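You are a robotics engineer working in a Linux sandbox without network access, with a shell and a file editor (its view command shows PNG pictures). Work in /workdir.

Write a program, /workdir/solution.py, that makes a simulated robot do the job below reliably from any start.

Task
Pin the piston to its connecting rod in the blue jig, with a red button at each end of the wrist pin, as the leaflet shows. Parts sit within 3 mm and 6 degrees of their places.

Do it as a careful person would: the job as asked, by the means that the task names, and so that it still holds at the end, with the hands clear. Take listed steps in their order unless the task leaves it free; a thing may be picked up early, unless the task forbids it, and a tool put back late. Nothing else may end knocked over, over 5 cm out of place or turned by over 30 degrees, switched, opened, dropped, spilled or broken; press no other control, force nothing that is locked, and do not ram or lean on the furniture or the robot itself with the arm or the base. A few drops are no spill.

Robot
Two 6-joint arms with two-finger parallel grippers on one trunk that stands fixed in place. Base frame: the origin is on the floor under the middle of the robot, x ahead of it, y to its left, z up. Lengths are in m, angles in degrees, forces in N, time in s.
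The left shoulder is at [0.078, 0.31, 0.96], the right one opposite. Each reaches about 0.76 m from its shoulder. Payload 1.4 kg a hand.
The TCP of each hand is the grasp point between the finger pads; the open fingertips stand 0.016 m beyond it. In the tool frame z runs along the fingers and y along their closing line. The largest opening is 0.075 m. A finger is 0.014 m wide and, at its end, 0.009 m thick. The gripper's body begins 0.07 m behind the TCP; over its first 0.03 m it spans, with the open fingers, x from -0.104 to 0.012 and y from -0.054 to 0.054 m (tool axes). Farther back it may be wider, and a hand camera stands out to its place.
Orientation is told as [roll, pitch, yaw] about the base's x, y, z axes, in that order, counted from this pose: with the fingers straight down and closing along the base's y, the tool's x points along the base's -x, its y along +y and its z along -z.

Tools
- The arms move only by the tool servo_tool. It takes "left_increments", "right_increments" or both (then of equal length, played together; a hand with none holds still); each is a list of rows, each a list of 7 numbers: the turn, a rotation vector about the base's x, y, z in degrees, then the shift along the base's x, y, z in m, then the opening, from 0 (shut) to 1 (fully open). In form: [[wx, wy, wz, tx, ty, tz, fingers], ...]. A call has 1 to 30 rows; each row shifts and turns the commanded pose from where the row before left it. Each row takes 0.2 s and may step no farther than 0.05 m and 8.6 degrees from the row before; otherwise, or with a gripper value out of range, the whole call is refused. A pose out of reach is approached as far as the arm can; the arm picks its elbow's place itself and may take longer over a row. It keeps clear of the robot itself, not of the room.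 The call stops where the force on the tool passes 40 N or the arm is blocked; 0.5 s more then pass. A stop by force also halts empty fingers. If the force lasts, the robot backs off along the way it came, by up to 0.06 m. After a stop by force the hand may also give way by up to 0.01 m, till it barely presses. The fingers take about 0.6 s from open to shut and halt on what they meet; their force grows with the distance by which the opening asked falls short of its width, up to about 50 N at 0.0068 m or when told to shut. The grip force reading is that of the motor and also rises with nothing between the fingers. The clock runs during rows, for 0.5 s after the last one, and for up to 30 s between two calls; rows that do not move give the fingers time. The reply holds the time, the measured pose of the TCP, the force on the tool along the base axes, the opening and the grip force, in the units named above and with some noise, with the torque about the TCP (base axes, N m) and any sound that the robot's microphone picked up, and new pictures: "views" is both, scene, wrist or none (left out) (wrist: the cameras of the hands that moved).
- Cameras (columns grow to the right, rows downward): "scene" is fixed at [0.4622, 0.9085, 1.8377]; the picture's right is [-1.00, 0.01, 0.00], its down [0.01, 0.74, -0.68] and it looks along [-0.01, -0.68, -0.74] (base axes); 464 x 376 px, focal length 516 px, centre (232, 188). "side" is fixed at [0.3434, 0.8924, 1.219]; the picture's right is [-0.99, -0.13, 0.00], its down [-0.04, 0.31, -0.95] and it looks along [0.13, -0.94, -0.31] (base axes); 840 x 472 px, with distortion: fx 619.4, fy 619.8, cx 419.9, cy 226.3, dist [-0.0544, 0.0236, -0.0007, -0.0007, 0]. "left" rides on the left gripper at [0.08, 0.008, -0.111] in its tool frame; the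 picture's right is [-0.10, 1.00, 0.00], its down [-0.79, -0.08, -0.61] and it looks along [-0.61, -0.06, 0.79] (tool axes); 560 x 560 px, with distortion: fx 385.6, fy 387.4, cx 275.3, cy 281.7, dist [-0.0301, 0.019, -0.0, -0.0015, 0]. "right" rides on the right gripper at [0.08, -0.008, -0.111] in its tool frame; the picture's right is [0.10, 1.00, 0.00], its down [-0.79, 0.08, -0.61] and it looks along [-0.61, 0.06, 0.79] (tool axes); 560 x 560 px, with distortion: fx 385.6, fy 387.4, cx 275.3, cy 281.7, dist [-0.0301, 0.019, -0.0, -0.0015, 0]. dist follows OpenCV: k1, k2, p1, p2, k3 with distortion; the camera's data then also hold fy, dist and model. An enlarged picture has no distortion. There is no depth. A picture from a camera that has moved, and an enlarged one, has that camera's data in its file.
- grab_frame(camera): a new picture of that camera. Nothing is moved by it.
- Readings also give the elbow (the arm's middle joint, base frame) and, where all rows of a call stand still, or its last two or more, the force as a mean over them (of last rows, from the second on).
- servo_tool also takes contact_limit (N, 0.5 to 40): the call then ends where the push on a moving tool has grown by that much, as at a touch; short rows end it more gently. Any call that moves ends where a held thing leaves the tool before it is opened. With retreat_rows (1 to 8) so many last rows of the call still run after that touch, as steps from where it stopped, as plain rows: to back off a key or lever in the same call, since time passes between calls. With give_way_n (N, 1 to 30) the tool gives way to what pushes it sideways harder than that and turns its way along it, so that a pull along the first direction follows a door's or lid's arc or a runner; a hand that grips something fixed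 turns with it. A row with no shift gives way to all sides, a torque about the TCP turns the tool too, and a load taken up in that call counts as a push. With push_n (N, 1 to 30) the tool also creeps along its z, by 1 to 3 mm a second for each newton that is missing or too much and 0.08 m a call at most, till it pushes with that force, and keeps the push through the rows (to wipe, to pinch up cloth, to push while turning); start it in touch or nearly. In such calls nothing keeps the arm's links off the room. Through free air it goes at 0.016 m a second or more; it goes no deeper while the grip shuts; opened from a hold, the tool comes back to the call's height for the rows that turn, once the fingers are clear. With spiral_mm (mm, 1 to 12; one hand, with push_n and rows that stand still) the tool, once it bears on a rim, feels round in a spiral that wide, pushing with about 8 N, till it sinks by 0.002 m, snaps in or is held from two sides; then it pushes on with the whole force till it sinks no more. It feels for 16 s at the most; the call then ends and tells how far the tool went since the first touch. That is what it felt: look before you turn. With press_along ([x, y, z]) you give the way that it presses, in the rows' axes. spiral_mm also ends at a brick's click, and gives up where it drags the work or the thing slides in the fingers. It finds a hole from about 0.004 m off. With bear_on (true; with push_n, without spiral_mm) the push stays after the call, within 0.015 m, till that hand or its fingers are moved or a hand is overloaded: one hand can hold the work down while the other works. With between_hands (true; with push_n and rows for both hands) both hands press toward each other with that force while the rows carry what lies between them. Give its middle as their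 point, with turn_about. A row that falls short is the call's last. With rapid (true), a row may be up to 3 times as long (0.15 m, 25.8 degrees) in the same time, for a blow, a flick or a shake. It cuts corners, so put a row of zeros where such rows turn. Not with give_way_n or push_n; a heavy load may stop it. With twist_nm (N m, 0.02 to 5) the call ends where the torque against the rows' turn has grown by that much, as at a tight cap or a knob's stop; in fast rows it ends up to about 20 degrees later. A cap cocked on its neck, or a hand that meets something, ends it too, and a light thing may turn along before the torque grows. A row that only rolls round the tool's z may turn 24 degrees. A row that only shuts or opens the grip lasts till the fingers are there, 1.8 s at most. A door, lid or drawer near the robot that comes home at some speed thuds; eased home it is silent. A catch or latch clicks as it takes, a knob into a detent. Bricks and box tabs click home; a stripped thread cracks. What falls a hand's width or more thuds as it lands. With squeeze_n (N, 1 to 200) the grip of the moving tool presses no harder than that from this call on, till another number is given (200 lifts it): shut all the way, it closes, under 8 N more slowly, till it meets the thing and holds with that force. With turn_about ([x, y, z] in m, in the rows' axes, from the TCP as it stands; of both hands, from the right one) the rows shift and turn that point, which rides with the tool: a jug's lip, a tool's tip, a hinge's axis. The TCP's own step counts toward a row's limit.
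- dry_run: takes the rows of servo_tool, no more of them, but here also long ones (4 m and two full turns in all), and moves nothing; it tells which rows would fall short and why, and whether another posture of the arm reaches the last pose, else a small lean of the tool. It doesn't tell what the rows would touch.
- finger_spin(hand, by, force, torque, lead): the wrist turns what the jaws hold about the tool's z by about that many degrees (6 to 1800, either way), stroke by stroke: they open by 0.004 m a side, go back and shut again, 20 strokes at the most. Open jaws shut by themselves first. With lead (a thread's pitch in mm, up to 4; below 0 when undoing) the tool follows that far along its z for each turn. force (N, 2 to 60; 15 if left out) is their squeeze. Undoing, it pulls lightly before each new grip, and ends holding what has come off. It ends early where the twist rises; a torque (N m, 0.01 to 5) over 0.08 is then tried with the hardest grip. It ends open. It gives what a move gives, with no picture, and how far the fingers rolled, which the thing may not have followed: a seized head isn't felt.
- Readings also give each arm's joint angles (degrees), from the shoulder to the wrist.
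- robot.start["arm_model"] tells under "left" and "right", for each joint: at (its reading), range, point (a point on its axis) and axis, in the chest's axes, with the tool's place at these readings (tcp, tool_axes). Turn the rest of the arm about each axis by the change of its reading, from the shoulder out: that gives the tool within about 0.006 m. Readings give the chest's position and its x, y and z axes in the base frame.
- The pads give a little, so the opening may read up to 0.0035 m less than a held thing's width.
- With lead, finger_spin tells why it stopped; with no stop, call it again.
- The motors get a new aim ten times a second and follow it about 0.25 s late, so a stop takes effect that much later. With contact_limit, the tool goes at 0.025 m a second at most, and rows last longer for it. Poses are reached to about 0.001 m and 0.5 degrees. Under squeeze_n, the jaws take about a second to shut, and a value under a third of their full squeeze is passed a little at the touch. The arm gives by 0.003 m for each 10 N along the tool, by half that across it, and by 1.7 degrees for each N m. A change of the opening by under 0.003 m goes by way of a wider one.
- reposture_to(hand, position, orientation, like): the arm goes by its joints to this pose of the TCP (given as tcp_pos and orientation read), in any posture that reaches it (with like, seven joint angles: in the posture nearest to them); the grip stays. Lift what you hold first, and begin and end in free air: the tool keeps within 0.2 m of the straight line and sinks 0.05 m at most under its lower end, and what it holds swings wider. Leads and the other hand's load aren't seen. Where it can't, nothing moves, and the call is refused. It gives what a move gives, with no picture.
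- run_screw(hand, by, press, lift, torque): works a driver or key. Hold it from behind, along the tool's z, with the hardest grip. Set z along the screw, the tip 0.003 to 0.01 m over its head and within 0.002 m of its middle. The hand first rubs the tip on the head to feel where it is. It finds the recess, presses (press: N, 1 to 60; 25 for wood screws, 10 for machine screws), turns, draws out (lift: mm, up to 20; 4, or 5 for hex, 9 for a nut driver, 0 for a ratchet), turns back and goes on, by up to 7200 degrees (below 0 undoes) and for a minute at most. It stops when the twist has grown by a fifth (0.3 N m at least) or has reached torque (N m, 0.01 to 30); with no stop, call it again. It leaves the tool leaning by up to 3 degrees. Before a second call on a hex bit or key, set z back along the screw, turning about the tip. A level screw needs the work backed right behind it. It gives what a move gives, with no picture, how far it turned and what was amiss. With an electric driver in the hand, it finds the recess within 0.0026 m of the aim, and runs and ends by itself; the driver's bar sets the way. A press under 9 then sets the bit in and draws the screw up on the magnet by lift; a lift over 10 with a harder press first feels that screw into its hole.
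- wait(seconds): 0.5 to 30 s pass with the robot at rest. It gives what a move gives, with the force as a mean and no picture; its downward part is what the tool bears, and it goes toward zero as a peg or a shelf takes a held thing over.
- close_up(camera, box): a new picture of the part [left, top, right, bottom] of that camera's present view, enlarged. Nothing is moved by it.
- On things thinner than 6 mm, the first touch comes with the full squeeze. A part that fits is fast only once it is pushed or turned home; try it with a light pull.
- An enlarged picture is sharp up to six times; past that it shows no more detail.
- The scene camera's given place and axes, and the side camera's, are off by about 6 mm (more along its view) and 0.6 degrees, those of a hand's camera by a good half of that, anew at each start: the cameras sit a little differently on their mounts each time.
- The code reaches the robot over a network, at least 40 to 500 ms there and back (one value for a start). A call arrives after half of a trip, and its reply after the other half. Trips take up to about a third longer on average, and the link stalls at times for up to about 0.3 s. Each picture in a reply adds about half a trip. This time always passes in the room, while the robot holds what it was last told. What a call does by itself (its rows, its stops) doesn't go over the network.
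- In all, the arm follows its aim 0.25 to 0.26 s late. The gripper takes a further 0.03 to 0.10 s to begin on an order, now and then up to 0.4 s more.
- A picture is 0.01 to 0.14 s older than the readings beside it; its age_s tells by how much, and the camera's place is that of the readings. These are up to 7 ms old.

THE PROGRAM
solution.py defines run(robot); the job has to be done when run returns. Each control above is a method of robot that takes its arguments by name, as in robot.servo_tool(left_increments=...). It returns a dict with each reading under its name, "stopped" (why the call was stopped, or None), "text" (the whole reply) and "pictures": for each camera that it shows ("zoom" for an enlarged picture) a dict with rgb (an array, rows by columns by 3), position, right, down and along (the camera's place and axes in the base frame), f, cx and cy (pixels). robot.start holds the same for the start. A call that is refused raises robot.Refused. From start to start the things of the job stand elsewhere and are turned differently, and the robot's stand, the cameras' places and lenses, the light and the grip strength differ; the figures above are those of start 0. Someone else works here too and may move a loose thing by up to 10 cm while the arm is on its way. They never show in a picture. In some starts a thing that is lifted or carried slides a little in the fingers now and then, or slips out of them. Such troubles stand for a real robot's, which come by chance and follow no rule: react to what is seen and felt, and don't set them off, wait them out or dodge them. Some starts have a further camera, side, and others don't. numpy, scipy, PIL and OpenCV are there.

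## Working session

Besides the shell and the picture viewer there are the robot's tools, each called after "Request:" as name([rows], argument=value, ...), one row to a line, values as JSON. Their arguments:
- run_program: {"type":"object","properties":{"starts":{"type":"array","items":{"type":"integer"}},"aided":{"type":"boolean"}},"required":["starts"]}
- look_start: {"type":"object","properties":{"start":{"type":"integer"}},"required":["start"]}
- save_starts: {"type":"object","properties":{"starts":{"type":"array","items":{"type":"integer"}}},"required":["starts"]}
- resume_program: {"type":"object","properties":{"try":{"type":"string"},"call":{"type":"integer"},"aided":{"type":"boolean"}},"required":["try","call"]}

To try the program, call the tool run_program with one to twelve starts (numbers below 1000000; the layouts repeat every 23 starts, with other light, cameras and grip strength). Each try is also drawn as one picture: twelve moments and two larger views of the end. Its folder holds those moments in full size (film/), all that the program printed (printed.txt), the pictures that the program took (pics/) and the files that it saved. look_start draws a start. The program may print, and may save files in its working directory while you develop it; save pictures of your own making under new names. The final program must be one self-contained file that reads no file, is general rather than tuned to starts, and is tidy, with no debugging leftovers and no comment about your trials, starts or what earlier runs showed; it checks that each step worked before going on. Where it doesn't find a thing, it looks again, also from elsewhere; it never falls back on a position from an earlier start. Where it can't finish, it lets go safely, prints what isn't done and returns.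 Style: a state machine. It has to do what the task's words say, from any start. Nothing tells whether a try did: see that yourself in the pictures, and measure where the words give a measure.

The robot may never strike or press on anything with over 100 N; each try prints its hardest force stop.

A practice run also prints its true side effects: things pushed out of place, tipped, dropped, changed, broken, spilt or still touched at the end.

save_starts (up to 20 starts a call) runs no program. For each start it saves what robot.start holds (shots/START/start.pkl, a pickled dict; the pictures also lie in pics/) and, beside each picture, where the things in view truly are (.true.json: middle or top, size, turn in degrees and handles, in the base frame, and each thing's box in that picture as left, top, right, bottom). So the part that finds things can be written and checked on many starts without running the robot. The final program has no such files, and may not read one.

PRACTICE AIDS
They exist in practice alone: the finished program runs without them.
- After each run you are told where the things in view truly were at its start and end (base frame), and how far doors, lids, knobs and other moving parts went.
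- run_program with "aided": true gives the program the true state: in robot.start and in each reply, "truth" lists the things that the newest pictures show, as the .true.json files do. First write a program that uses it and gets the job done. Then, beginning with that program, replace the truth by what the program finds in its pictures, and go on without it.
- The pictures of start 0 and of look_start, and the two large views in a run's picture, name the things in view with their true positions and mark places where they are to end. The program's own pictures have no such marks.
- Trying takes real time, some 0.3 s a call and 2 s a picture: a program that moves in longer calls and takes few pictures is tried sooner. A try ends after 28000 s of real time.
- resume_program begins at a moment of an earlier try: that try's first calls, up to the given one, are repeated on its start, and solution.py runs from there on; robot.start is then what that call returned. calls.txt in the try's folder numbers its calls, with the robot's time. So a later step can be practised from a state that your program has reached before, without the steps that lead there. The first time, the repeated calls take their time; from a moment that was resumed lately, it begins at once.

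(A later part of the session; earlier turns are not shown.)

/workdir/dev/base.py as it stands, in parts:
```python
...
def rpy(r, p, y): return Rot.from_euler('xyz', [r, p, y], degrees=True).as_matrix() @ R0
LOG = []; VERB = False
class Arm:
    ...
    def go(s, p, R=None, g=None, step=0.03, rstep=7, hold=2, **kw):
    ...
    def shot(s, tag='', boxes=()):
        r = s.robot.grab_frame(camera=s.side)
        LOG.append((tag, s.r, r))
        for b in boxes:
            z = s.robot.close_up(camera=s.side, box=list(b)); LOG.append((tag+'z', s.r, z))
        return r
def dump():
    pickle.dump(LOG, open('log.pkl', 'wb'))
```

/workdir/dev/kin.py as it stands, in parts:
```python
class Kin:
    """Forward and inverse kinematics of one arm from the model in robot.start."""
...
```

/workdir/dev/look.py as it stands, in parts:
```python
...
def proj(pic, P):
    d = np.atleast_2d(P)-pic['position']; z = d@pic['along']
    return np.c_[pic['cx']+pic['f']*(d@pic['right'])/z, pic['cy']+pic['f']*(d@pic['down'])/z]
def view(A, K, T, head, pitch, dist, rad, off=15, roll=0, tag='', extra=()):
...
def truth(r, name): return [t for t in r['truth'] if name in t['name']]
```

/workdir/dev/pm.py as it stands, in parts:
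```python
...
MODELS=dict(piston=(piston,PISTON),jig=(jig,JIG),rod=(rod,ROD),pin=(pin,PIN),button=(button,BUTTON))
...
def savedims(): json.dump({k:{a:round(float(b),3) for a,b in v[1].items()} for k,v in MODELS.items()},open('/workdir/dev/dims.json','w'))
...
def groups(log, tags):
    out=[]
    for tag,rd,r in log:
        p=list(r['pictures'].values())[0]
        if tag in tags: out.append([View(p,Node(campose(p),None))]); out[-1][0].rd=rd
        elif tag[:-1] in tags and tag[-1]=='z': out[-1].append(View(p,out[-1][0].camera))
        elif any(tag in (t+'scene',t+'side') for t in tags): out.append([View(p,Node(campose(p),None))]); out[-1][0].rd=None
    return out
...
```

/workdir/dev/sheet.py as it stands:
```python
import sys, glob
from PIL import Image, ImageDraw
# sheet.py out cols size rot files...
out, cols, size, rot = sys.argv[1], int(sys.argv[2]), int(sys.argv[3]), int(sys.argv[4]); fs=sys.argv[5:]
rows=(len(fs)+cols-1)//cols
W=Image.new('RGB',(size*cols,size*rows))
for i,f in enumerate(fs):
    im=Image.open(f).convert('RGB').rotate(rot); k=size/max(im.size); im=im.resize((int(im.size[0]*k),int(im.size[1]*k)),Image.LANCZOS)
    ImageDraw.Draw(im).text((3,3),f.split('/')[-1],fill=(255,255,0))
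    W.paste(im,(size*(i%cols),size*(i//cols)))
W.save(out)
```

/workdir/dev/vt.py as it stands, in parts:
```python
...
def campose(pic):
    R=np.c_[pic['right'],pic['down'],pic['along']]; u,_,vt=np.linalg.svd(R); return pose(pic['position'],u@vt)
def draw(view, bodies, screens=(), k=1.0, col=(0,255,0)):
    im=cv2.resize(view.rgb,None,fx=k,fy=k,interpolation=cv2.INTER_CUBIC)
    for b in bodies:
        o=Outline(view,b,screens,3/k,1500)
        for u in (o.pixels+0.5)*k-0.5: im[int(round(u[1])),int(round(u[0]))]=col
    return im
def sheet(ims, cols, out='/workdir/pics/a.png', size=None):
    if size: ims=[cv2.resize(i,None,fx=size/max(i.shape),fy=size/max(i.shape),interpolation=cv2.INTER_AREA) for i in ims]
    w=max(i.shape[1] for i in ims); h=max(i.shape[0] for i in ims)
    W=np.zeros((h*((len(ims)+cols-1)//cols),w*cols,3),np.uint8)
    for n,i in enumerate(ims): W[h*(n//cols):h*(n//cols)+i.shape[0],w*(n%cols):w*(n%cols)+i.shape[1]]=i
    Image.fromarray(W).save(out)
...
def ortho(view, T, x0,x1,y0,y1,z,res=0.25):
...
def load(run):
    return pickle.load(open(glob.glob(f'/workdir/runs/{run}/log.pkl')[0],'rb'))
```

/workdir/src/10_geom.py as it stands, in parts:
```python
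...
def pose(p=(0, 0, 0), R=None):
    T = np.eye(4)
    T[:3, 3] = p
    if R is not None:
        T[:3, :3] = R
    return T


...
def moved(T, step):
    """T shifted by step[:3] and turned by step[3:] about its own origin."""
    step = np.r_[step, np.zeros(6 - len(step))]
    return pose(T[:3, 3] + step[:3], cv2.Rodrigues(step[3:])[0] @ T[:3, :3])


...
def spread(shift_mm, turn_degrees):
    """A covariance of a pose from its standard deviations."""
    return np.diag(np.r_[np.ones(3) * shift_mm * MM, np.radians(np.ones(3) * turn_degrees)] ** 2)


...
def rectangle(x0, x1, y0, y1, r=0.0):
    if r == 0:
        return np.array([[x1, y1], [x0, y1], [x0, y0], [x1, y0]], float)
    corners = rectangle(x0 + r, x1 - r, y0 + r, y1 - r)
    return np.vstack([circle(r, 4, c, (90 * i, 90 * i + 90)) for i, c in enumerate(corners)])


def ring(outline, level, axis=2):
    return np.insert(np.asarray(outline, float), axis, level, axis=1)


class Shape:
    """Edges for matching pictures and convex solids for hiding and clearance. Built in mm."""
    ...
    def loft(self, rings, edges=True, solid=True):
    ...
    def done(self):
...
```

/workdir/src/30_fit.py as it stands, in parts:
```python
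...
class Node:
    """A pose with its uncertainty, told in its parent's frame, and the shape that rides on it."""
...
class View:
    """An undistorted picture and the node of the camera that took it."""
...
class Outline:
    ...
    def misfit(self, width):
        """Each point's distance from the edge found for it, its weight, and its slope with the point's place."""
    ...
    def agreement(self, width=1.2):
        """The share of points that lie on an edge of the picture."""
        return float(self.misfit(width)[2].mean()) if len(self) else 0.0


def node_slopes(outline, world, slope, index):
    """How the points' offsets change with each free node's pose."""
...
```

View /workdir/pics/a.png

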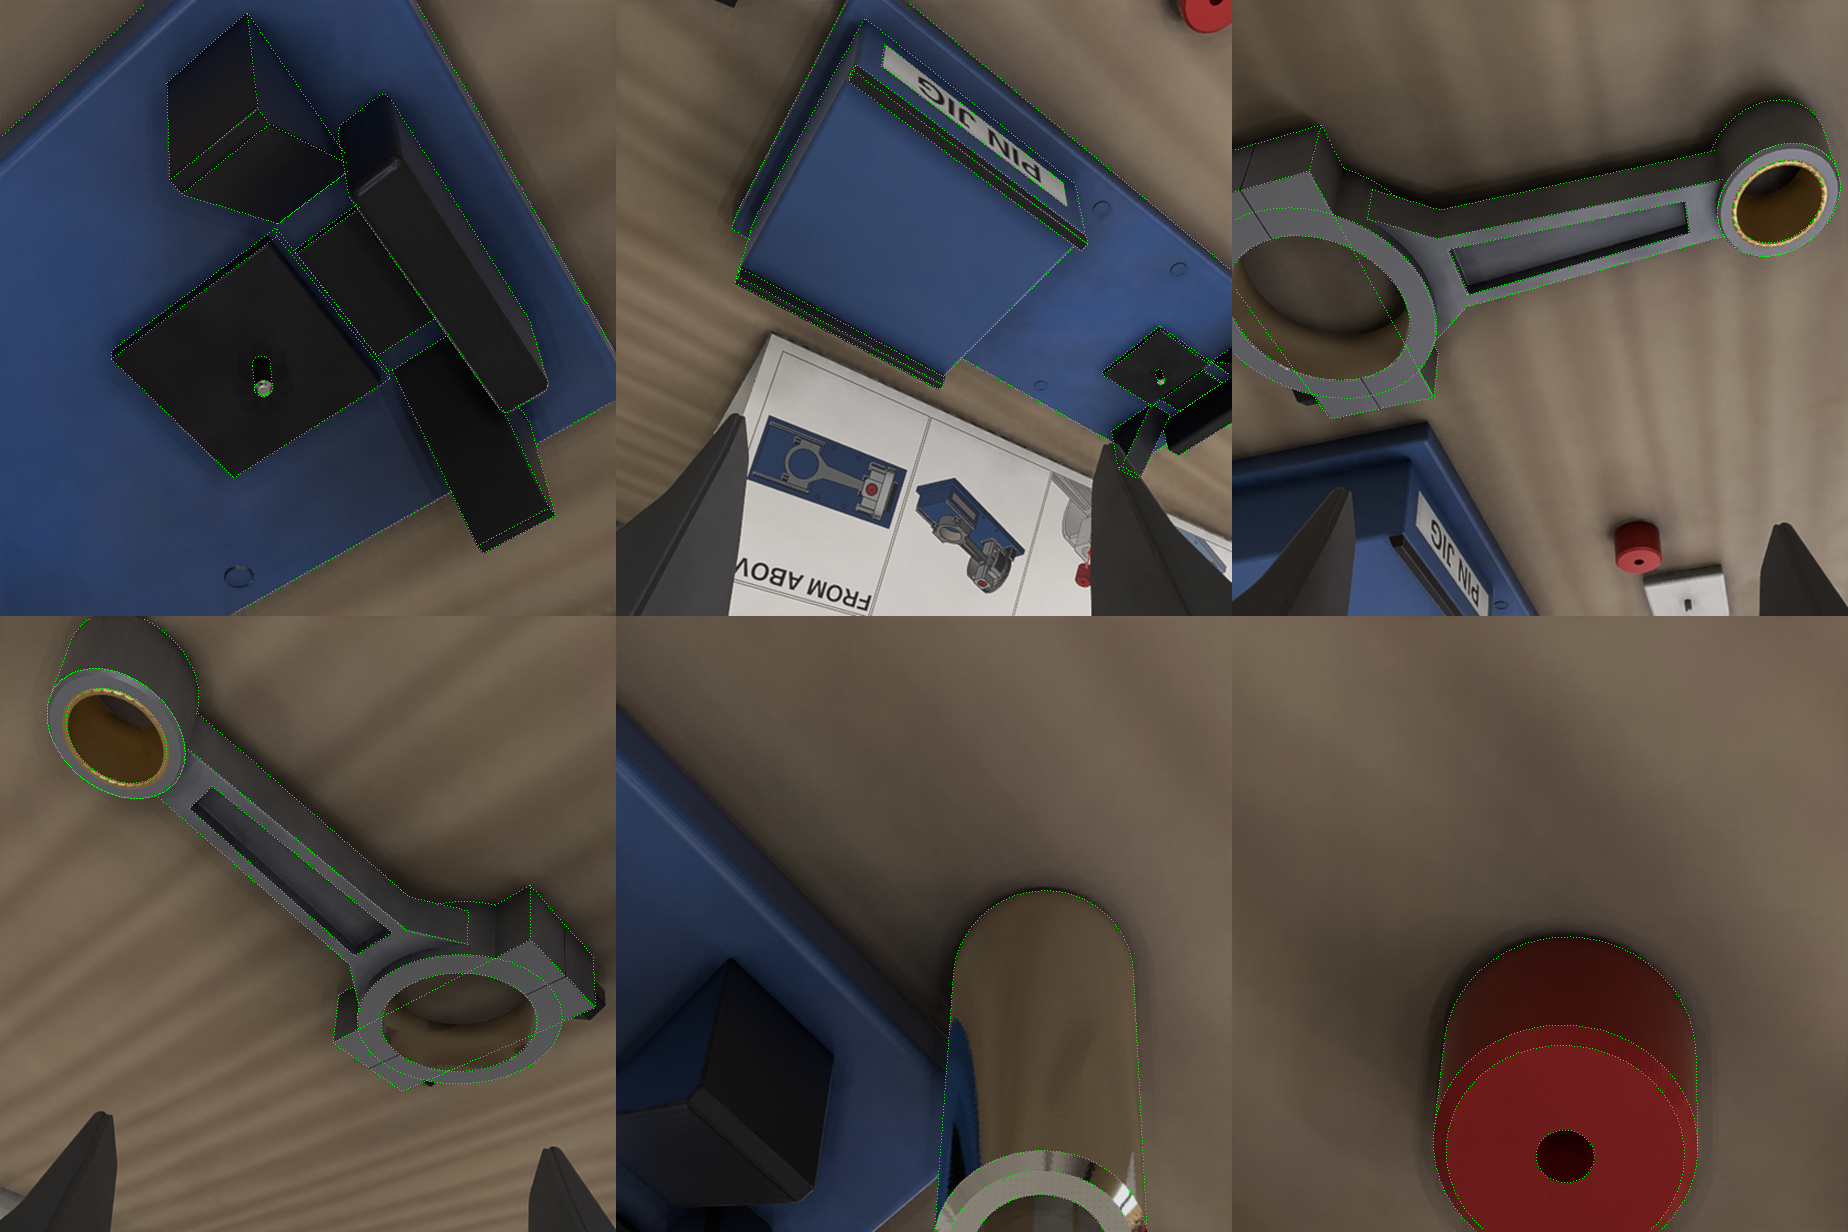

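```bash
cd /workdir
cat > dev/e5.py <<'EOF'
def run(robot):
    L, R = Arm(robot,'left'), Arm(robot,'right'); KL, KR = Kin(robot.start,'left'), Kin(robot.start,'right')
    st = robot.start
    bs=[t for t in truth(st,'button') if t['tilt']>80]; b=np.array(bs[0]['centre'])
    R.go([0.3,-0.4,0.97], rpy(0,-10,0))
    L.go([0.3,0.4,0.97], rpy(0,-10,0))
    view(L, KL, b, -95, -30, 0.27, 0.03, off=20, tag='button')
    view(L, KL, b, 80, -15, 0.27, 0.03, off=25, tag='button')
    view(L, KL, b, -10, -10, 0.27, 0.03, off=20, tag='button')
    P=np.array([0.42,0.16,0.93])
    L.go(P, rpy(0,0,0))
    def peek(tag):
        r=R.shot(tag); pic=r['pictures']['right']
        for T,rr in ((P+[0,0,0.06],0.14),(P+[0,0,0.02],0.065)):
            u,v=proj(pic,T)[0]; h=pic['f']*rr/np.linalg.norm(T-pic['position'])
            u = np.clip(u, h, 560-h); v = np.clip(v, h, 560-h)
            LOG.append((tag+'z',(R.r),robot.close_up(camera='right',box=[int(u-h),int(v-h),int(u+h),int(v+h)])))
    R.go([0.40,-0.25,1.03], rpy(0,-50,60))
    R.go([0.42,-0.17,1.03], rpy(0,-72,88)); peek('grip')
    L.go(P, rpy(0,0,-45)); R.go(R.cp); peek('grip')
    L.go(P, rpy(0,0,-90)); R.go(R.cp); peek('grip')
    L.go(P, rpy(0,0,-90), g=0.3, hold=6); R.go(R.cp); peek('grip')
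    L.go(P, rpy(0,0,0), g=0.3, hold=6);L.go(P, rpy(0,0,90), g=0.3, hold=6); R.go(R.cp); peek('grip')
    L.go(P, rpy(0,0,0), g=1, hold=6)
    for g in (1,0.6,0.3,0):
        L.go(P, g=g, hold=6); L.shot('self', [(150,180,410,440)]); print(g, L.w, L.r['left_grasp_force'])
    dump()
EOF
cat dev/base.py dev/kin.py dev/look.py dev/e5.py > solution.py
```

```text
(no output)
```

Request:
run_program(starts=[7], aided=true)

```text
start 7: the program ran to its end; ended at 67 s after 48 calls; force stops 0; side effects: none; picture: runs/008_start7/film.png
truly, at the start (base frame, m): red pin button middle [0.461, 0.208, 0.741], turned -95.0 degrees; forged piston middle [0.518, 0.348, 0.78], turned -2.0 degrees; bushed connecting rod middle [0.369, -0.091, 0.742], turned -16.0 degrees; steel wrist pin middle [0.331, 0.1, 0.761], turned -19.0 degrees; red pin button middle [0.464, 0.044, 0.739], turned -80.0 degrees; scrap tray middle [0.425, 0.53, 0.744], turned -90.0 degrees; rusty gear middle [0.575, 0.57, 0.764], turned -90.0 degrees
truly, at the end (base frame, m): red pin button middle [0.461, 0.208, 0.741], turned -95.0 degrees; forged piston middle [0.518, 0.348, 0.78], turned -2.0 degrees; bushed connecting rod middle [0.369, -0.091, 0.742], turned -16.0 degrees; steel wrist pin middle [0.331, 0.1, 0.761], turned -19.0 degrees; red pin button middle [0.464, 0.044, 0.739], turned -80.0 degrees; piston leaflet middle [0.777, 0.018, 0.863], turned -105.0 degrees; scrap tray middle [0.425, 0.53, 0.744], turned -90.0 degrees
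skip button -95 -30 0.27 True [0.46  0.29  0.858]
1 0.075 0.0
0.6 0.0451 0.0
0.3 0.0229 0.0
0 0.0 41.1
```

```bash
cd /workdir; d=$(ls -d runs/*_start7 | tail -1); echo $d; z=($(ls $d/pics/*zoom.png)); echo ${#z[@]}; python3 dev/sheet.py pics/a.png 4 420 180 ${z[@]:0:10} ${z[@]:12:1} ${z[@]: -2:1}
```

```text
runs/008_start7
16
```

View /workdir/pics/a.png

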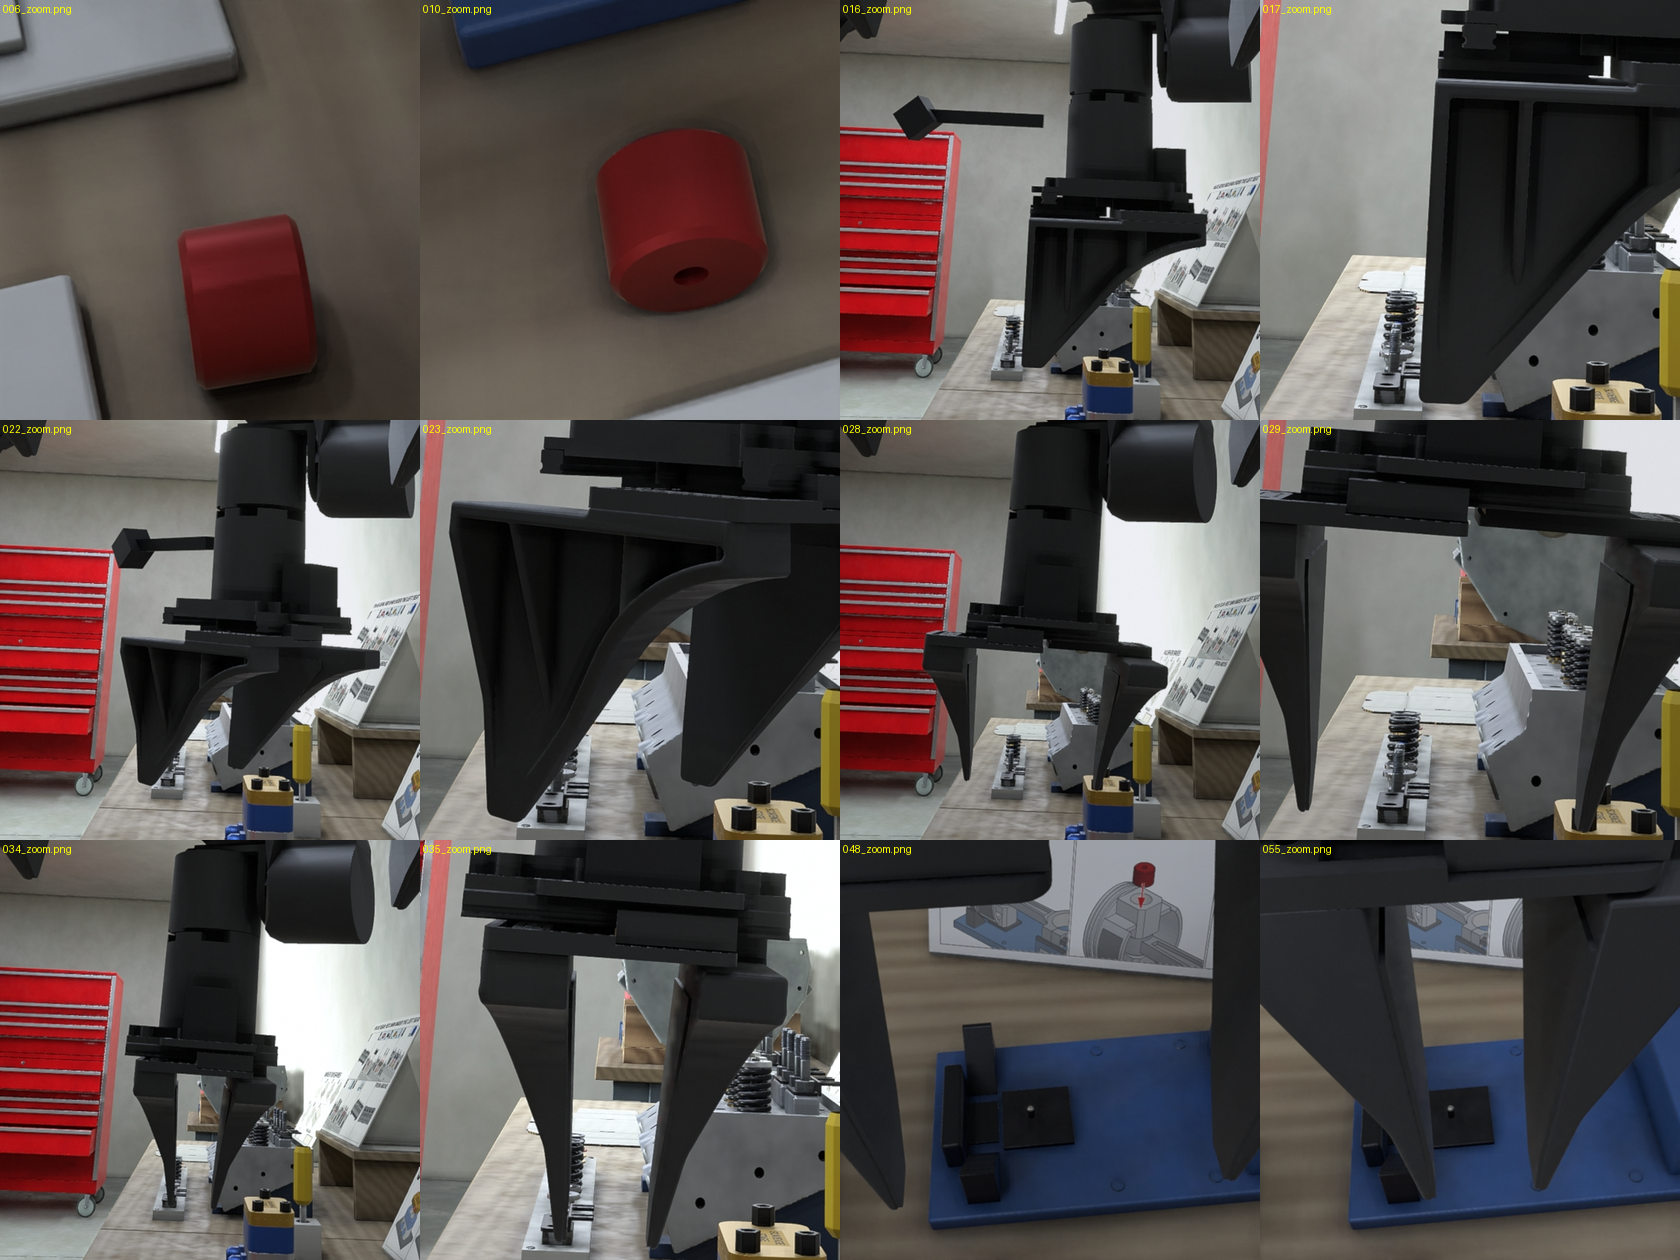

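```bash
cd /workdir; cat > dev/t7.py <<'EOF'
exec(open('/workdir/dev/vt.py').read()); exec(open('/workdir/dev/pm.py').read())
def handpose(r,side): return pose(r[side+'_tcp_pos'],Rotation.from_euler('xyz',r[side+'_orientation'],degrees=True).as_matrix()@np.diag([-1.,1,-1]))
gs=groups(load('008_start7'),['grip'])
ims=[]
g=gs[0]; T=handpose(g[0].rd,'left')
F=T@pose(R=np.c_[X,Z,-Y])   # plane coords: x, z
ims.append(ortho(g[1],F,-130,110,-200,30,37.5,0.33)); ims.append(ortho(g[1],F,-130,110,-200,30,0,0.33))
g=gs[3]; T=handpose(g[0].rd,'left'); F=T@pose(R=np.c_[Y,Z,X])
ims.append(ortho(g[1],F,-70,70,-200,30,0,0.33))
sheet([np.hstack(ims)],1)
EOF
python3 dev/t7.py
```

```text
(no output)
```

View /workdir/pics/a.png

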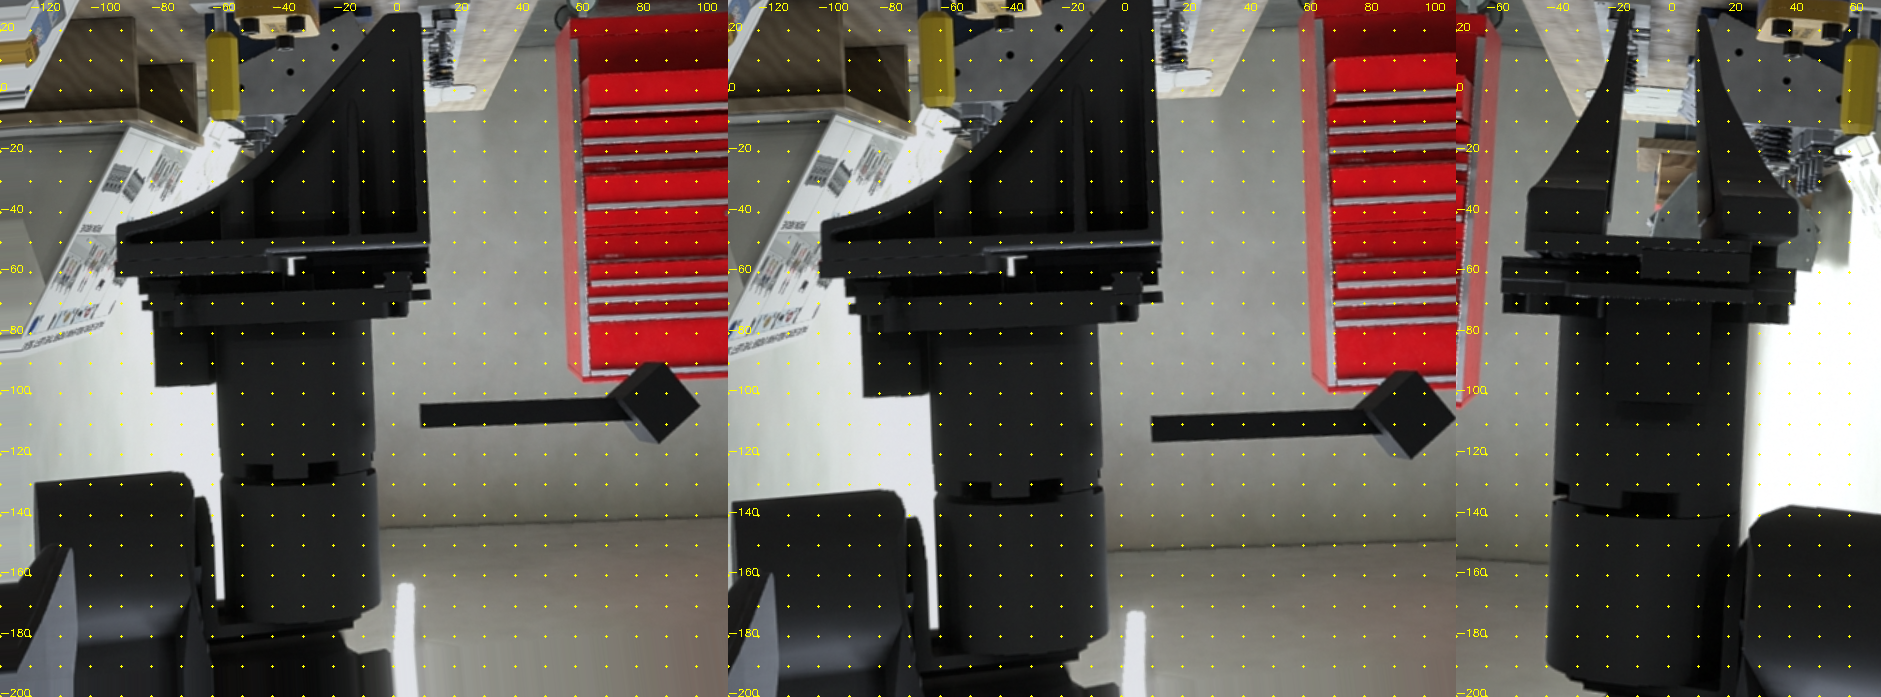

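```bash
cd /workdir; cat >> dev/pm.py <<'EOF'
FING=dict(z0=16,xb0=-3,xb1=-6,xb2=-17,xb3=-27,xb4=-42,xb5=-66,xf0=5,xf1=7,xf5=9,t0=2.5,t1=3,t2=5.5,t3=8,t4=15,t5=26,i0=0,i5=2)
WIDTH=[75]
def fingers(**d):
    globals().update({'_'+k:v for k,v in d.items()})
    zs=[_z0,14,0,-12,-28,-45]; xb=[_xb0,_xb1,_xb2,_xb3,_xb4,_xb5]; t=[_t0,_t1,_t2,_t3,_t4,_t5]
    xf=[_xf0]+list(np.interp(zs[1:],[-45,14],[_xf5,_xf1])); yi=np.interp(zs,[-45,16],[_i5,_i0])
    s=Shape()
    for g in (1,-1):
        rings=[ring(rectangle(a,b,*sorted((g*(WIDTH[0]/2+i),g*(WIDTH[0]/2+o)))),z) for z,a,b,i,o in zip(zs,xb,xf,yi,t)]
        s.loft(rings,solid=False)
        for k in range(5): s.loft(rings[k:k+2],edges=False)
    s.done()
    keep=~((s.a[:,2]<-0.044)&(s.b[:,2]<-0.044))
    for k in ('a','b','n1','n2','drawn','crease'): setattr(s,k,getattr(s,k)[keep])
    s.crease[:]=False
    return s
MODELS['fing']=(fingers,FING)
if 'fing' in json.load(open('/workdir/dev/dims.json')): FING.update(json.load(open('/workdir/dev/dims.json'))['fing'])
def handpose(r,side): return pose(r[side+'_tcp_pos'],Rotation.from_euler('xyz',r[side+'_orientation'],degrees=True).as_matrix()@np.diag([-1.,1,-1]))
EOF
cat > dev/t8.py <<'EOF'
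exec(open('/workdir/dev/vt.py').read()); exec(open('/workdir/dev/pm.py').read())
items=[]; M={'left':[],'right':[]}
sts=[pickle.load(open(f'/workdir/shots/{s}/start.pkl','rb')) for s in range(26)]
for st in sts:
    for side in M: M[side].append(inv(handpose(st,side))@campose(st['pictures'][side]))
for side in M:
    d=np.array([gap(M[side][0],m) for m in M[side]])*[1e3,1e3,1e3,57.3,57.3,57.3]; print(side,M[side][0][:3].round(4).tolist(),d.mean(0),d.std(0),np.std([st['pictures'][side]['f'] for st in sts]))
def add(views,T,w,cov,n,sh,tag):
    WIDTH[0]=w*1e3; S=fingers(**FING); best=(-1,); rng=np.random.default_rng(0)
    for i in range(n):
        b=Node(moved(T,rng.normal(0,sh*MM,3)),cov,S); o=fit([(views[0],b)],[b],reaches=(20,10,5)); a=o[0].agreement()
        if a>best[0]: best=(a,b)
    items.append(dict(views=views,body=best[1],w=w*1e3,T=T,cov=cov,tag=tag))
for st in sts:
    for side in M:
        p=st['pictures'][side]; add([View(p,Node(inv(handpose(st,side))@campose(p),None))],pose(),st[side+'_width'],spread(3,0.3),4,2,side)
log=load('008_start7')
for g in groups(log,['self']):
    g[0].camera.local=inv(handpose(g[0].rd,'left'))@g[0].camera.local; add(g,pose(),g[0].rd['left_width'],spread(3,0.3),6,2,'self')
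for g in groups(log,['grip']): add(g[1:],handpose(g[0].rd,'left'),g[0].rd['left_width'],spread(10,3),30,7,'grip')
keys=[k for k in FING]
for reach in (10,8,6,5,4,4,3,3,3,3):
    H=np.eye(len(keys))/4; gg=np.zeros(len(keys)); ag=[]
    for it in items:
        WIDTH[0]=it['w']; S=fingers(**FING); body=it['body']; body.shape=S; body.cov=it['cov']
        outs=fit([(v,body) for v in it['views']],[body],reaches=(reach,),spacing=3)
        dS=[]
        for k in keys:
            S2=fingers(**{**FING,k:FING[k]+0.01}); dS.append(((S2.a-S.a)/0.01,(S2.b-S.b)/0.01))
        A=np.zeros((6+len(keys),)*2); b=np.zeros(6+len(keys)); A[:6,:6]=np.linalg.inv(it['cov'])*10; b[:6]=A[:6,:6]@gap(body.local,it['T'])
        for o in outs:
            w,miss,wt,slope=o.misfit(max(1.0,reach*0.4)); J=node_slopes(o,w,slope,{body:0}); sl=slope@body.T[:3,:3]
            Jd=np.stack([((da[o.edge]*(1-o.part[:,None])+db[o.edge]*o.part[:,None])*sl).sum(1) for da,db in dS],1)
            J=np.hstack([J,Jd]); A+=J.T@(J*wt[:,None]); b+=J.T@(wt*miss); ag.append(o.agreement())
        K=np.linalg.solve(A[:6,:6],np.c_[A[:6,6:],b[:6]]); H+=A[6:,6:]-A[6:,:6]@K[:,:-1]; gg+=b[6:]-A[6:,:6]@K[:,-1]; it['K']=K
    stp=np.linalg.solve(H,gg)
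    for k,d in zip(keys,stp): FING[k]+=d
    for it in items: it['body'].local=moved(it['body'].local,it['K'][:,-1]-it['K'][:,:-1]@stp)
print(np.round(np.mean(ag),2),np.round(np.min(ag),2),{k:round(float(v),1) for k,v in FING.items()})
for tag in ('left','right','self'):
    d=np.array([gap(it['T'],it['body'].T) for it in items if it['tag']==tag])*[1e3,1e3,1e3,57.3,57.3,57.3]; print(tag,d.mean(0),d.std(0))
savedims()
sheet([draw(it['views'][-1],[it['body']]) for it in (items[4],items[53],items[54],items[56],items[57],items[59])],3)
EOF
python3 dev/t8.py
```

```text
left [[-0.0964, -0.787, -0.6093, 0.0777], [0.9953, -0.0746, -0.061, 0.0079], [0.0026, -0.6124, 0.7906, -0.1096]] [ 2.571 -0.048 -0.332 -0.139 -0.007  0.056] [1.19  1.29  0.617 0.085 0.061 0.079] 5.684341886080802e-14
right [[0.0968, -0.7865, -0.61, 0.0819], [0.9953, 0.0758, 0.0603, -0.0083], [-0.0012, -0.6129, 0.7901, -0.1116]] [-1.447  0.545  0.267  0.065  0.054 -0.063] [0.985 0.847 0.843 0.082 0.08  0.076] 5.684341886080802e-14
0.77 0.3 {'z0': 13.8, 'xb0': -3.6, 'xb1': -2.1, 'xb2': -16.5, 'xb3': -26.3, 'xb4': -39.8, 'xb5': -55.3, 'xf0': 3.3, 'xf1': 8.5, 'xf5': 8.9, 't0': 2.5, 't1': 2.1, 't2': 4.4, 't3': 6.5, 't4': 13.1, 't5': 20.1, 'i0': -1.0, 'i5': 1.8}
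left [-0.698  0.019 -0.022 -0.043 -0.038  0.026] [3.014 2.539 3.029 0.151 0.08  0.106]
right [-0.128 -0.221 -2.637 -0.003 -0.009 -0.036] [3.348 1.993 3.673 0.17  0.069 0.113]
self [ 5.416 -1.584 -0.332  0.006  0.245 -0.125] [1.33  0.181 2.191 0.14  0.11  0.663]
```

View /workdir/pics/a.png

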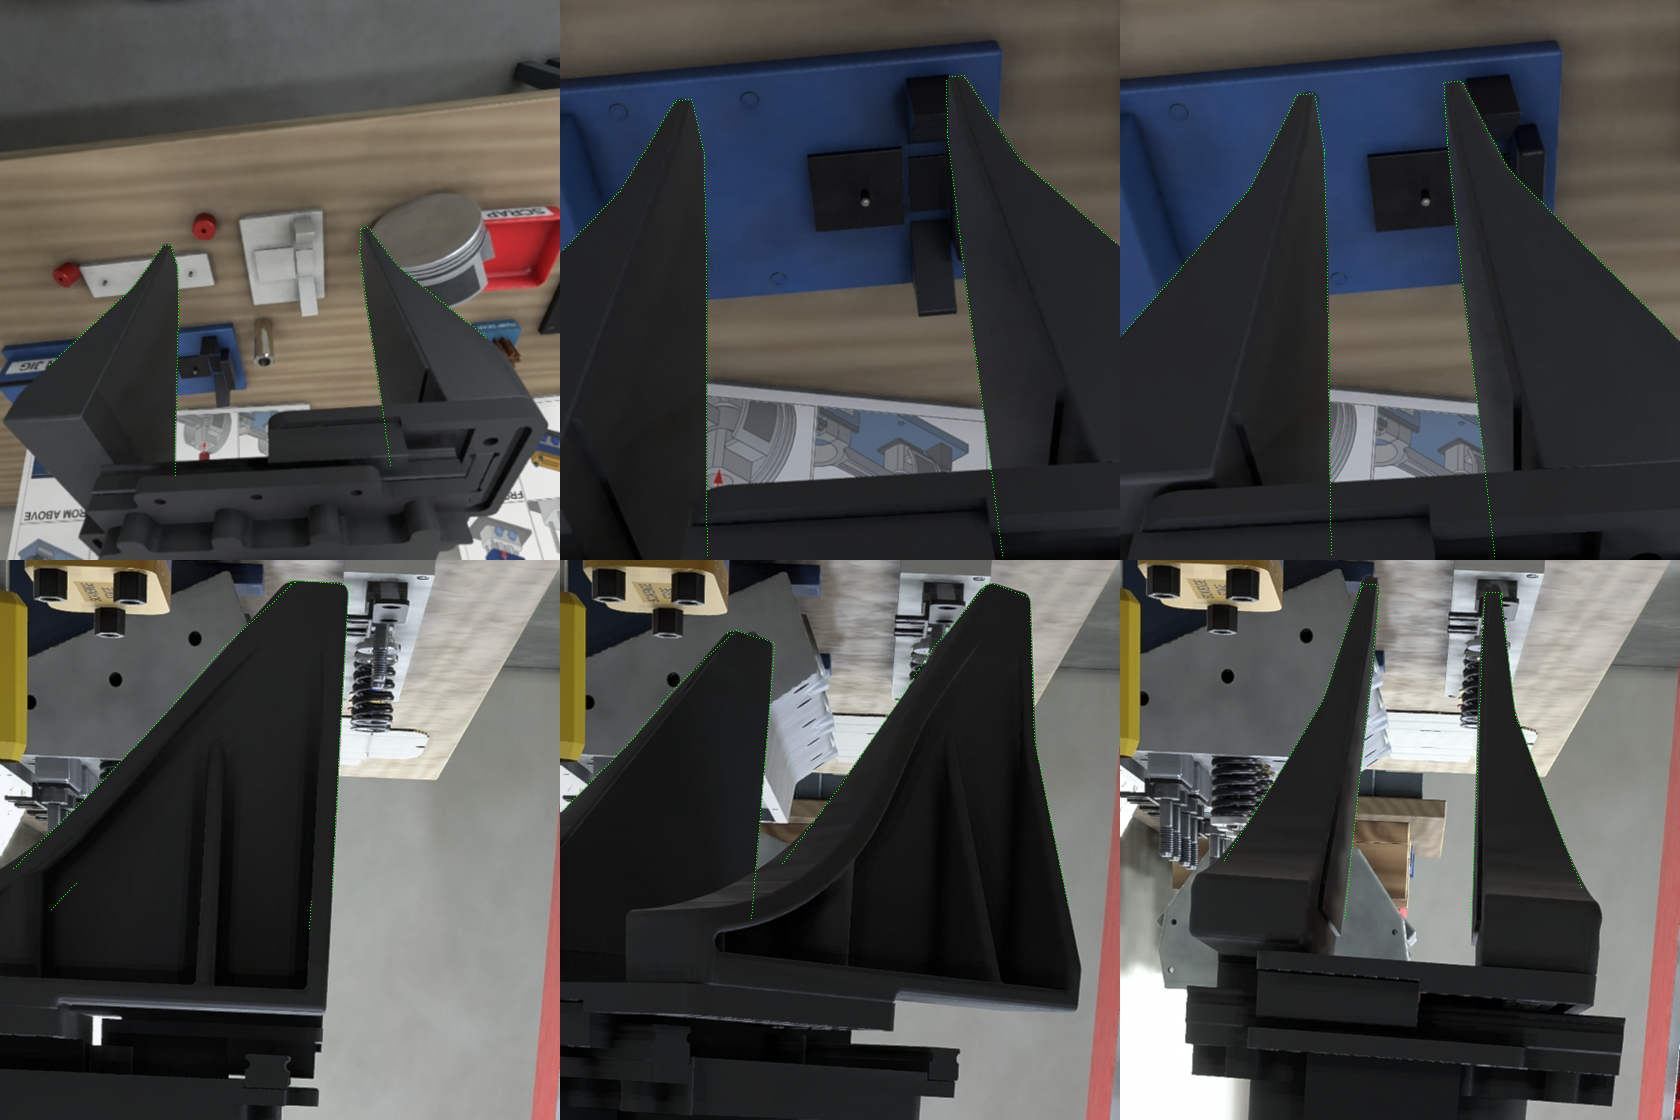

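```bash
cd /workdir; python3 - <<'EOF'
import json,re
d=json.load(open('dev/dims.json')); d.pop('fing'); json.dump(d,open('dev/dims.json','w'))
s=open('dev/pm.py').read()
s=s.replace("FING=dict(z0=16,xb0=-3,xb1=-6,xb2=-17,xb3=-27,xb4=-42,xb5=-66,xf0=5,xf1=7,xf5=9,t0=2.5,t1=3,t2=5.5,t3=8,t4=15,t5=26,i0=0,i5=2)",
"FING=dict(z0=14.5,z1=-10,xb0=-3,xb1=-25,xb2=-40,xf0=7,xf2=9,t0=2.3,t1=6,t2=13,i0=-0.5,i2=1)")
s=s.replace("""zs=[_z0,14,0,-12,-28,-45]; xb=[_xb0,_xb1,_xb2,_xb3,_xb4,_xb5]; t=[_t0,_t1,_t2,_t3,_t4,_t5]
    xf=[_xf0]+list(np.interp(zs[1:],[-45,14],[_xf5,_xf1])); yi=np.interp(zs,[-45,16],[_i5,_i0])""",
"""zs=[_z0,_z1,-28]; xb=[_xb0,_xb1,_xb2]; t=[_t0,_t1,_t2]
    xf=np.interp(zs,[-28,_z0],[_xf2,_xf0]); yi=np.interp(zs,[-28,_z0],[_i2,_i0])""")
s=s.replace("range(5): s.loft(rings[k:k+2]","range(2): s.loft(rings[k:k+2]").replace("-0.044","-0.0275")
open('dev/pm.py','w').write(s)
s=open('dev/t8.py').read()
s=s.replace("savedims()","print([gap(it['T'],it['body'].T)[:3]*1e3 for it in items if it['tag']=='self']); savedims()").replace("sheet([","#sheet([")
s=s.replace("st['pictures'][side]['f'] for st in sts]))","st['pictures'][side]['f'] for st in sts]),moved(M[side][0],d.mean(0)/[1e3,1e3,1e3,57.3,57.3,57.3])[:3].round(4).tolist())")
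open('dev/t8.py','w').write(s)
EOF
python3 dev/t8.py
cat > dev/e6.py <<'EOF'
def run(robot):
    L, R = Arm(robot,'left'), Arm(robot,'right'); KL, KR = Kin(robot.start,'left'), Kin(robot.start,'right')
    LOG.append(('start',None,robot.start))
    J=np.array([0.50,0.078,0.75])
    R.go([0.3,-0.4,0.97], rpy(0,-10,0))
    def Rh(h,p,r=0): return Rot.from_euler('z', h, degrees=True).as_matrix() @ rpy(r,p,0)
    def at(A,p,Rm=None,tag='p',**k):
        A.go(p,Rm,**k); A.shot(tag); LOG[-1][1]['cmd']=(A.cp.copy(),A.cR.copy())
    P=J+[0,0,0.07]
    L.go(P+[-0.03,0,0.1],Rh(-30,-30))
    at(L,P)
    for rep in range(3):
        for d in ([0,0,0],[0.002,0,0],[0,0.002,0]):
            L.go(P+d+[0,0,0.02],hold=0); at(L,P+d,step=0.005,tag='rep')
    for k in range(1,9): at(L,P+[0,0.002,-0.002*k],tag='down')
    P2=L.cp.copy()
    for k in (1,2,3,4,3,2,1,0,-1,-2): at(L,P2+[0.001*k,0,0],tag='x')
    L.go(P+[0,0,0.03])
    for h,p,r in [(-30,-20,0),(-60,-25,0),(-90,-30,0),(-60,-40,0),(-30,-45,0),(0,-45,0),(20,-35,0),(0,-25,0),(-30,-30,20),(-30,-30,-20)]:
        at(L,J+[-0.04,0.02,0.12],Rh(h,p,r),tag='wide')
    L.go([0.3,0.4,0.97], rpy(0,-10,0))
    for h,p,r in [(30,-25,0),(60,-30,0),(90,-35,0),(60,-45,0),(30,-45,0),(0,-45,0),(-20,-40,0),(10,-25,0),(30,-30,20),(30,-30,-20)]:
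        at(R,J+[-0.04,-0.12,0.13],Rh(h,p,r),tag='wideR')
    dump()
EOF
cat dev/base.py dev/kin.py dev/look.py dev/e6.py > solution.py
```

```text
left [[-0.0964, -0.787, -0.6093, 0.0777], [0.9953, -0.0746, -0.061, 0.0079], [0.0026, -0.6124, 0.7906, -0.1096]] [ 2.571 -0.048 -0.332 -0.139 -0.007  0.056] [1.19  1.29  0.617 0.085 0.061 0.079] 5.684341886080802e-14 [[-0.0974, -0.7869, -0.6094, 0.0803], [0.9952, -0.0769, -0.0597, 0.0079], [0.0001, -0.6123, 0.7906, -0.1099]]
right [[0.0968, -0.7865, -0.61, 0.0819], [0.9953, 0.0758, 0.0603, -0.0083], [-0.0012, -0.6129, 0.7901, -0.1116]] [-1.447  0.545  0.267  0.065  0.054 -0.063] [0.985 0.847 0.843 0.082 0.08  0.076] 5.684341886080802e-14 [[0.0979, -0.787, -0.6092, 0.0805], [0.9952, 0.0773, 0.0601, -0.0078], [-0.0002, -0.6121, 0.7908, -0.1113]]
0.83 0.25 {'z0': 15.0, 'z1': -11.4, 'xb0': -4.7, 'xb1': -28.8, 'xb2': -42.2, 'xf0': 7.1, 'xf2': 7.3, 't0': 2.7, 't1': 7.3, 't2': 14.2, 'i0': -0.2, 'i2': 1.5}
left [-0.395 -0.106  0.811 -0.036 -0.017  0.008] [3.056 2.573 3.056 0.116 0.033 0.102]
right [-0.294  0.078 -1.548  0.006 -0.008 -0.012] [3.199 2.364 3.794 0.129 0.035 0.102]
self [ 3.98  -1.989  3.197  0.136  0.14   0.33 ] [2.091 0.202 2.217 0.126 0.242 0.23 ]
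[array([ 5.065, -1.933,  2.171]), array([ 4.884, -1.961,  2.476]), array([ 5.585, -1.753,  1.192]), array([ 0.387, -2.311,  6.947])]
```

Request:
run_program(starts=[11,34])

```text
start 11: the program ran to its end; ended at 126 s after 109 calls; force stops 0; side effects: none; picture: runs/009_start11/film.png
truly, at the start (base frame, m): red pin button middle [0.325, 0.107, 0.739], turned -152.0 degrees; forged piston middle [0.309, 0.369, 0.781], turned 38.0 degrees; bushed connecting rod middle [0.303, -0.223, 0.742], turned 82.0 degrees; steel wrist pin middle [0.273, 0.071, 0.761], turned 78.0 degrees; red pin button middle [0.395, -0.109, 0.739], turned 170.0 degrees; scrap tray middle [0.377, 0.438, 0.744], turned -92.0 degrees; piston leaflet middle [0.745, 0.0, 0.863], turned -96.0 degrees
truly, at the end (base frame, m): red pin button middle [0.325, 0.107, 0.739], turned -152.0 degrees; forged piston middle [0.309, 0.369, 0.781], turned 38.0 degrees; bushed connecting rod middle [0.303, -0.223, 0.742], turned 82.0 degrees; steel wrist pin middle [0.273, 0.071, 0.761], turned 78.0 degrees; red pin button middle [0.395, -0.109, 0.739], turned 170.0 degrees; scrap tray middle [0.377, 0.438, 0.744], turned -92.0 degrees; black cover nut middle [0.457, 0.577, 0.827], turned -90.0 degrees; piston leaflet middle [0.745, 0.0, 0.863], turned -96.0 degrees; rusty gear middle [0.525, 0.47, 0.764], turned -90.0 degrees; gold pump cover middle [0.475, 0.621, 0.814], turned -90.0 degrees; gear carton middle [0.525, 0.47, 0.74], turned -90.0 degrees

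start 34: the program ran to its end; ended at 140 s after 109 calls; force stops 0; side effects: none; picture: runs/009_start34/film.png
truly, at the start (base frame, m): red pin button middle [0.325, 0.107, 0.739], turned -152.0 degrees; forged piston middle [0.309, 0.369, 0.781], turned 38.0 degrees; bushed connecting rod middle [0.303, -0.223, 0.742], turned 82.0 degrees; steel wrist pin middle [0.273, 0.07, 0.761], turned 78.0 degrees; red pin button middle [0.395, -0.11, 0.739], turned 170.0 degrees; scrap tray middle [0.377, 0.438, 0.744], turned -92.0 degrees; rusty gear middle [0.525, 0.47, 0.764], turned -90.0 degrees
truly, at the end (base frame, m): red pin button middle [0.325, 0.107, 0.739], turned -152.0 degrees; forged piston middle [0.309, 0.369, 0.781], turned 38.0 degrees; bushed connecting rod middle [0.303, -0.223, 0.742], turned 82.0 degrees; steel wrist pin middle [0.273, 0.07, 0.761], turned 78.0 degrees; red pin button middle [0.395, -0.11, 0.739], turned 170.0 degrees; scrap tray middle [0.377, 0.438, 0.744], turned -92.0 degrees; black cover nut middle [0.457, 0.577, 0.827], turned -90.0 degrees; piston leaflet middle [0.745, -0.001, 0.863], turned -96.0 degrees; black cover nut middle [0.492, 0.577, 0.827], turned -90.0 degrees; rusty gear middle [0.525, 0.47, 0.764], turned -90.0 degrees; gold pump cover middle [0.475, 0.62, 0.814], turned -90.0 degrees; gear carton middle [0.525, 0.47, 0.74], turned -90.0 degrees; blue gear housing middle [0.475, 0.62, 0.792], turned -90.0 degrees; black cover nut middle [0.475, 0.666, 0.827], turned -90.0 degrees
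```

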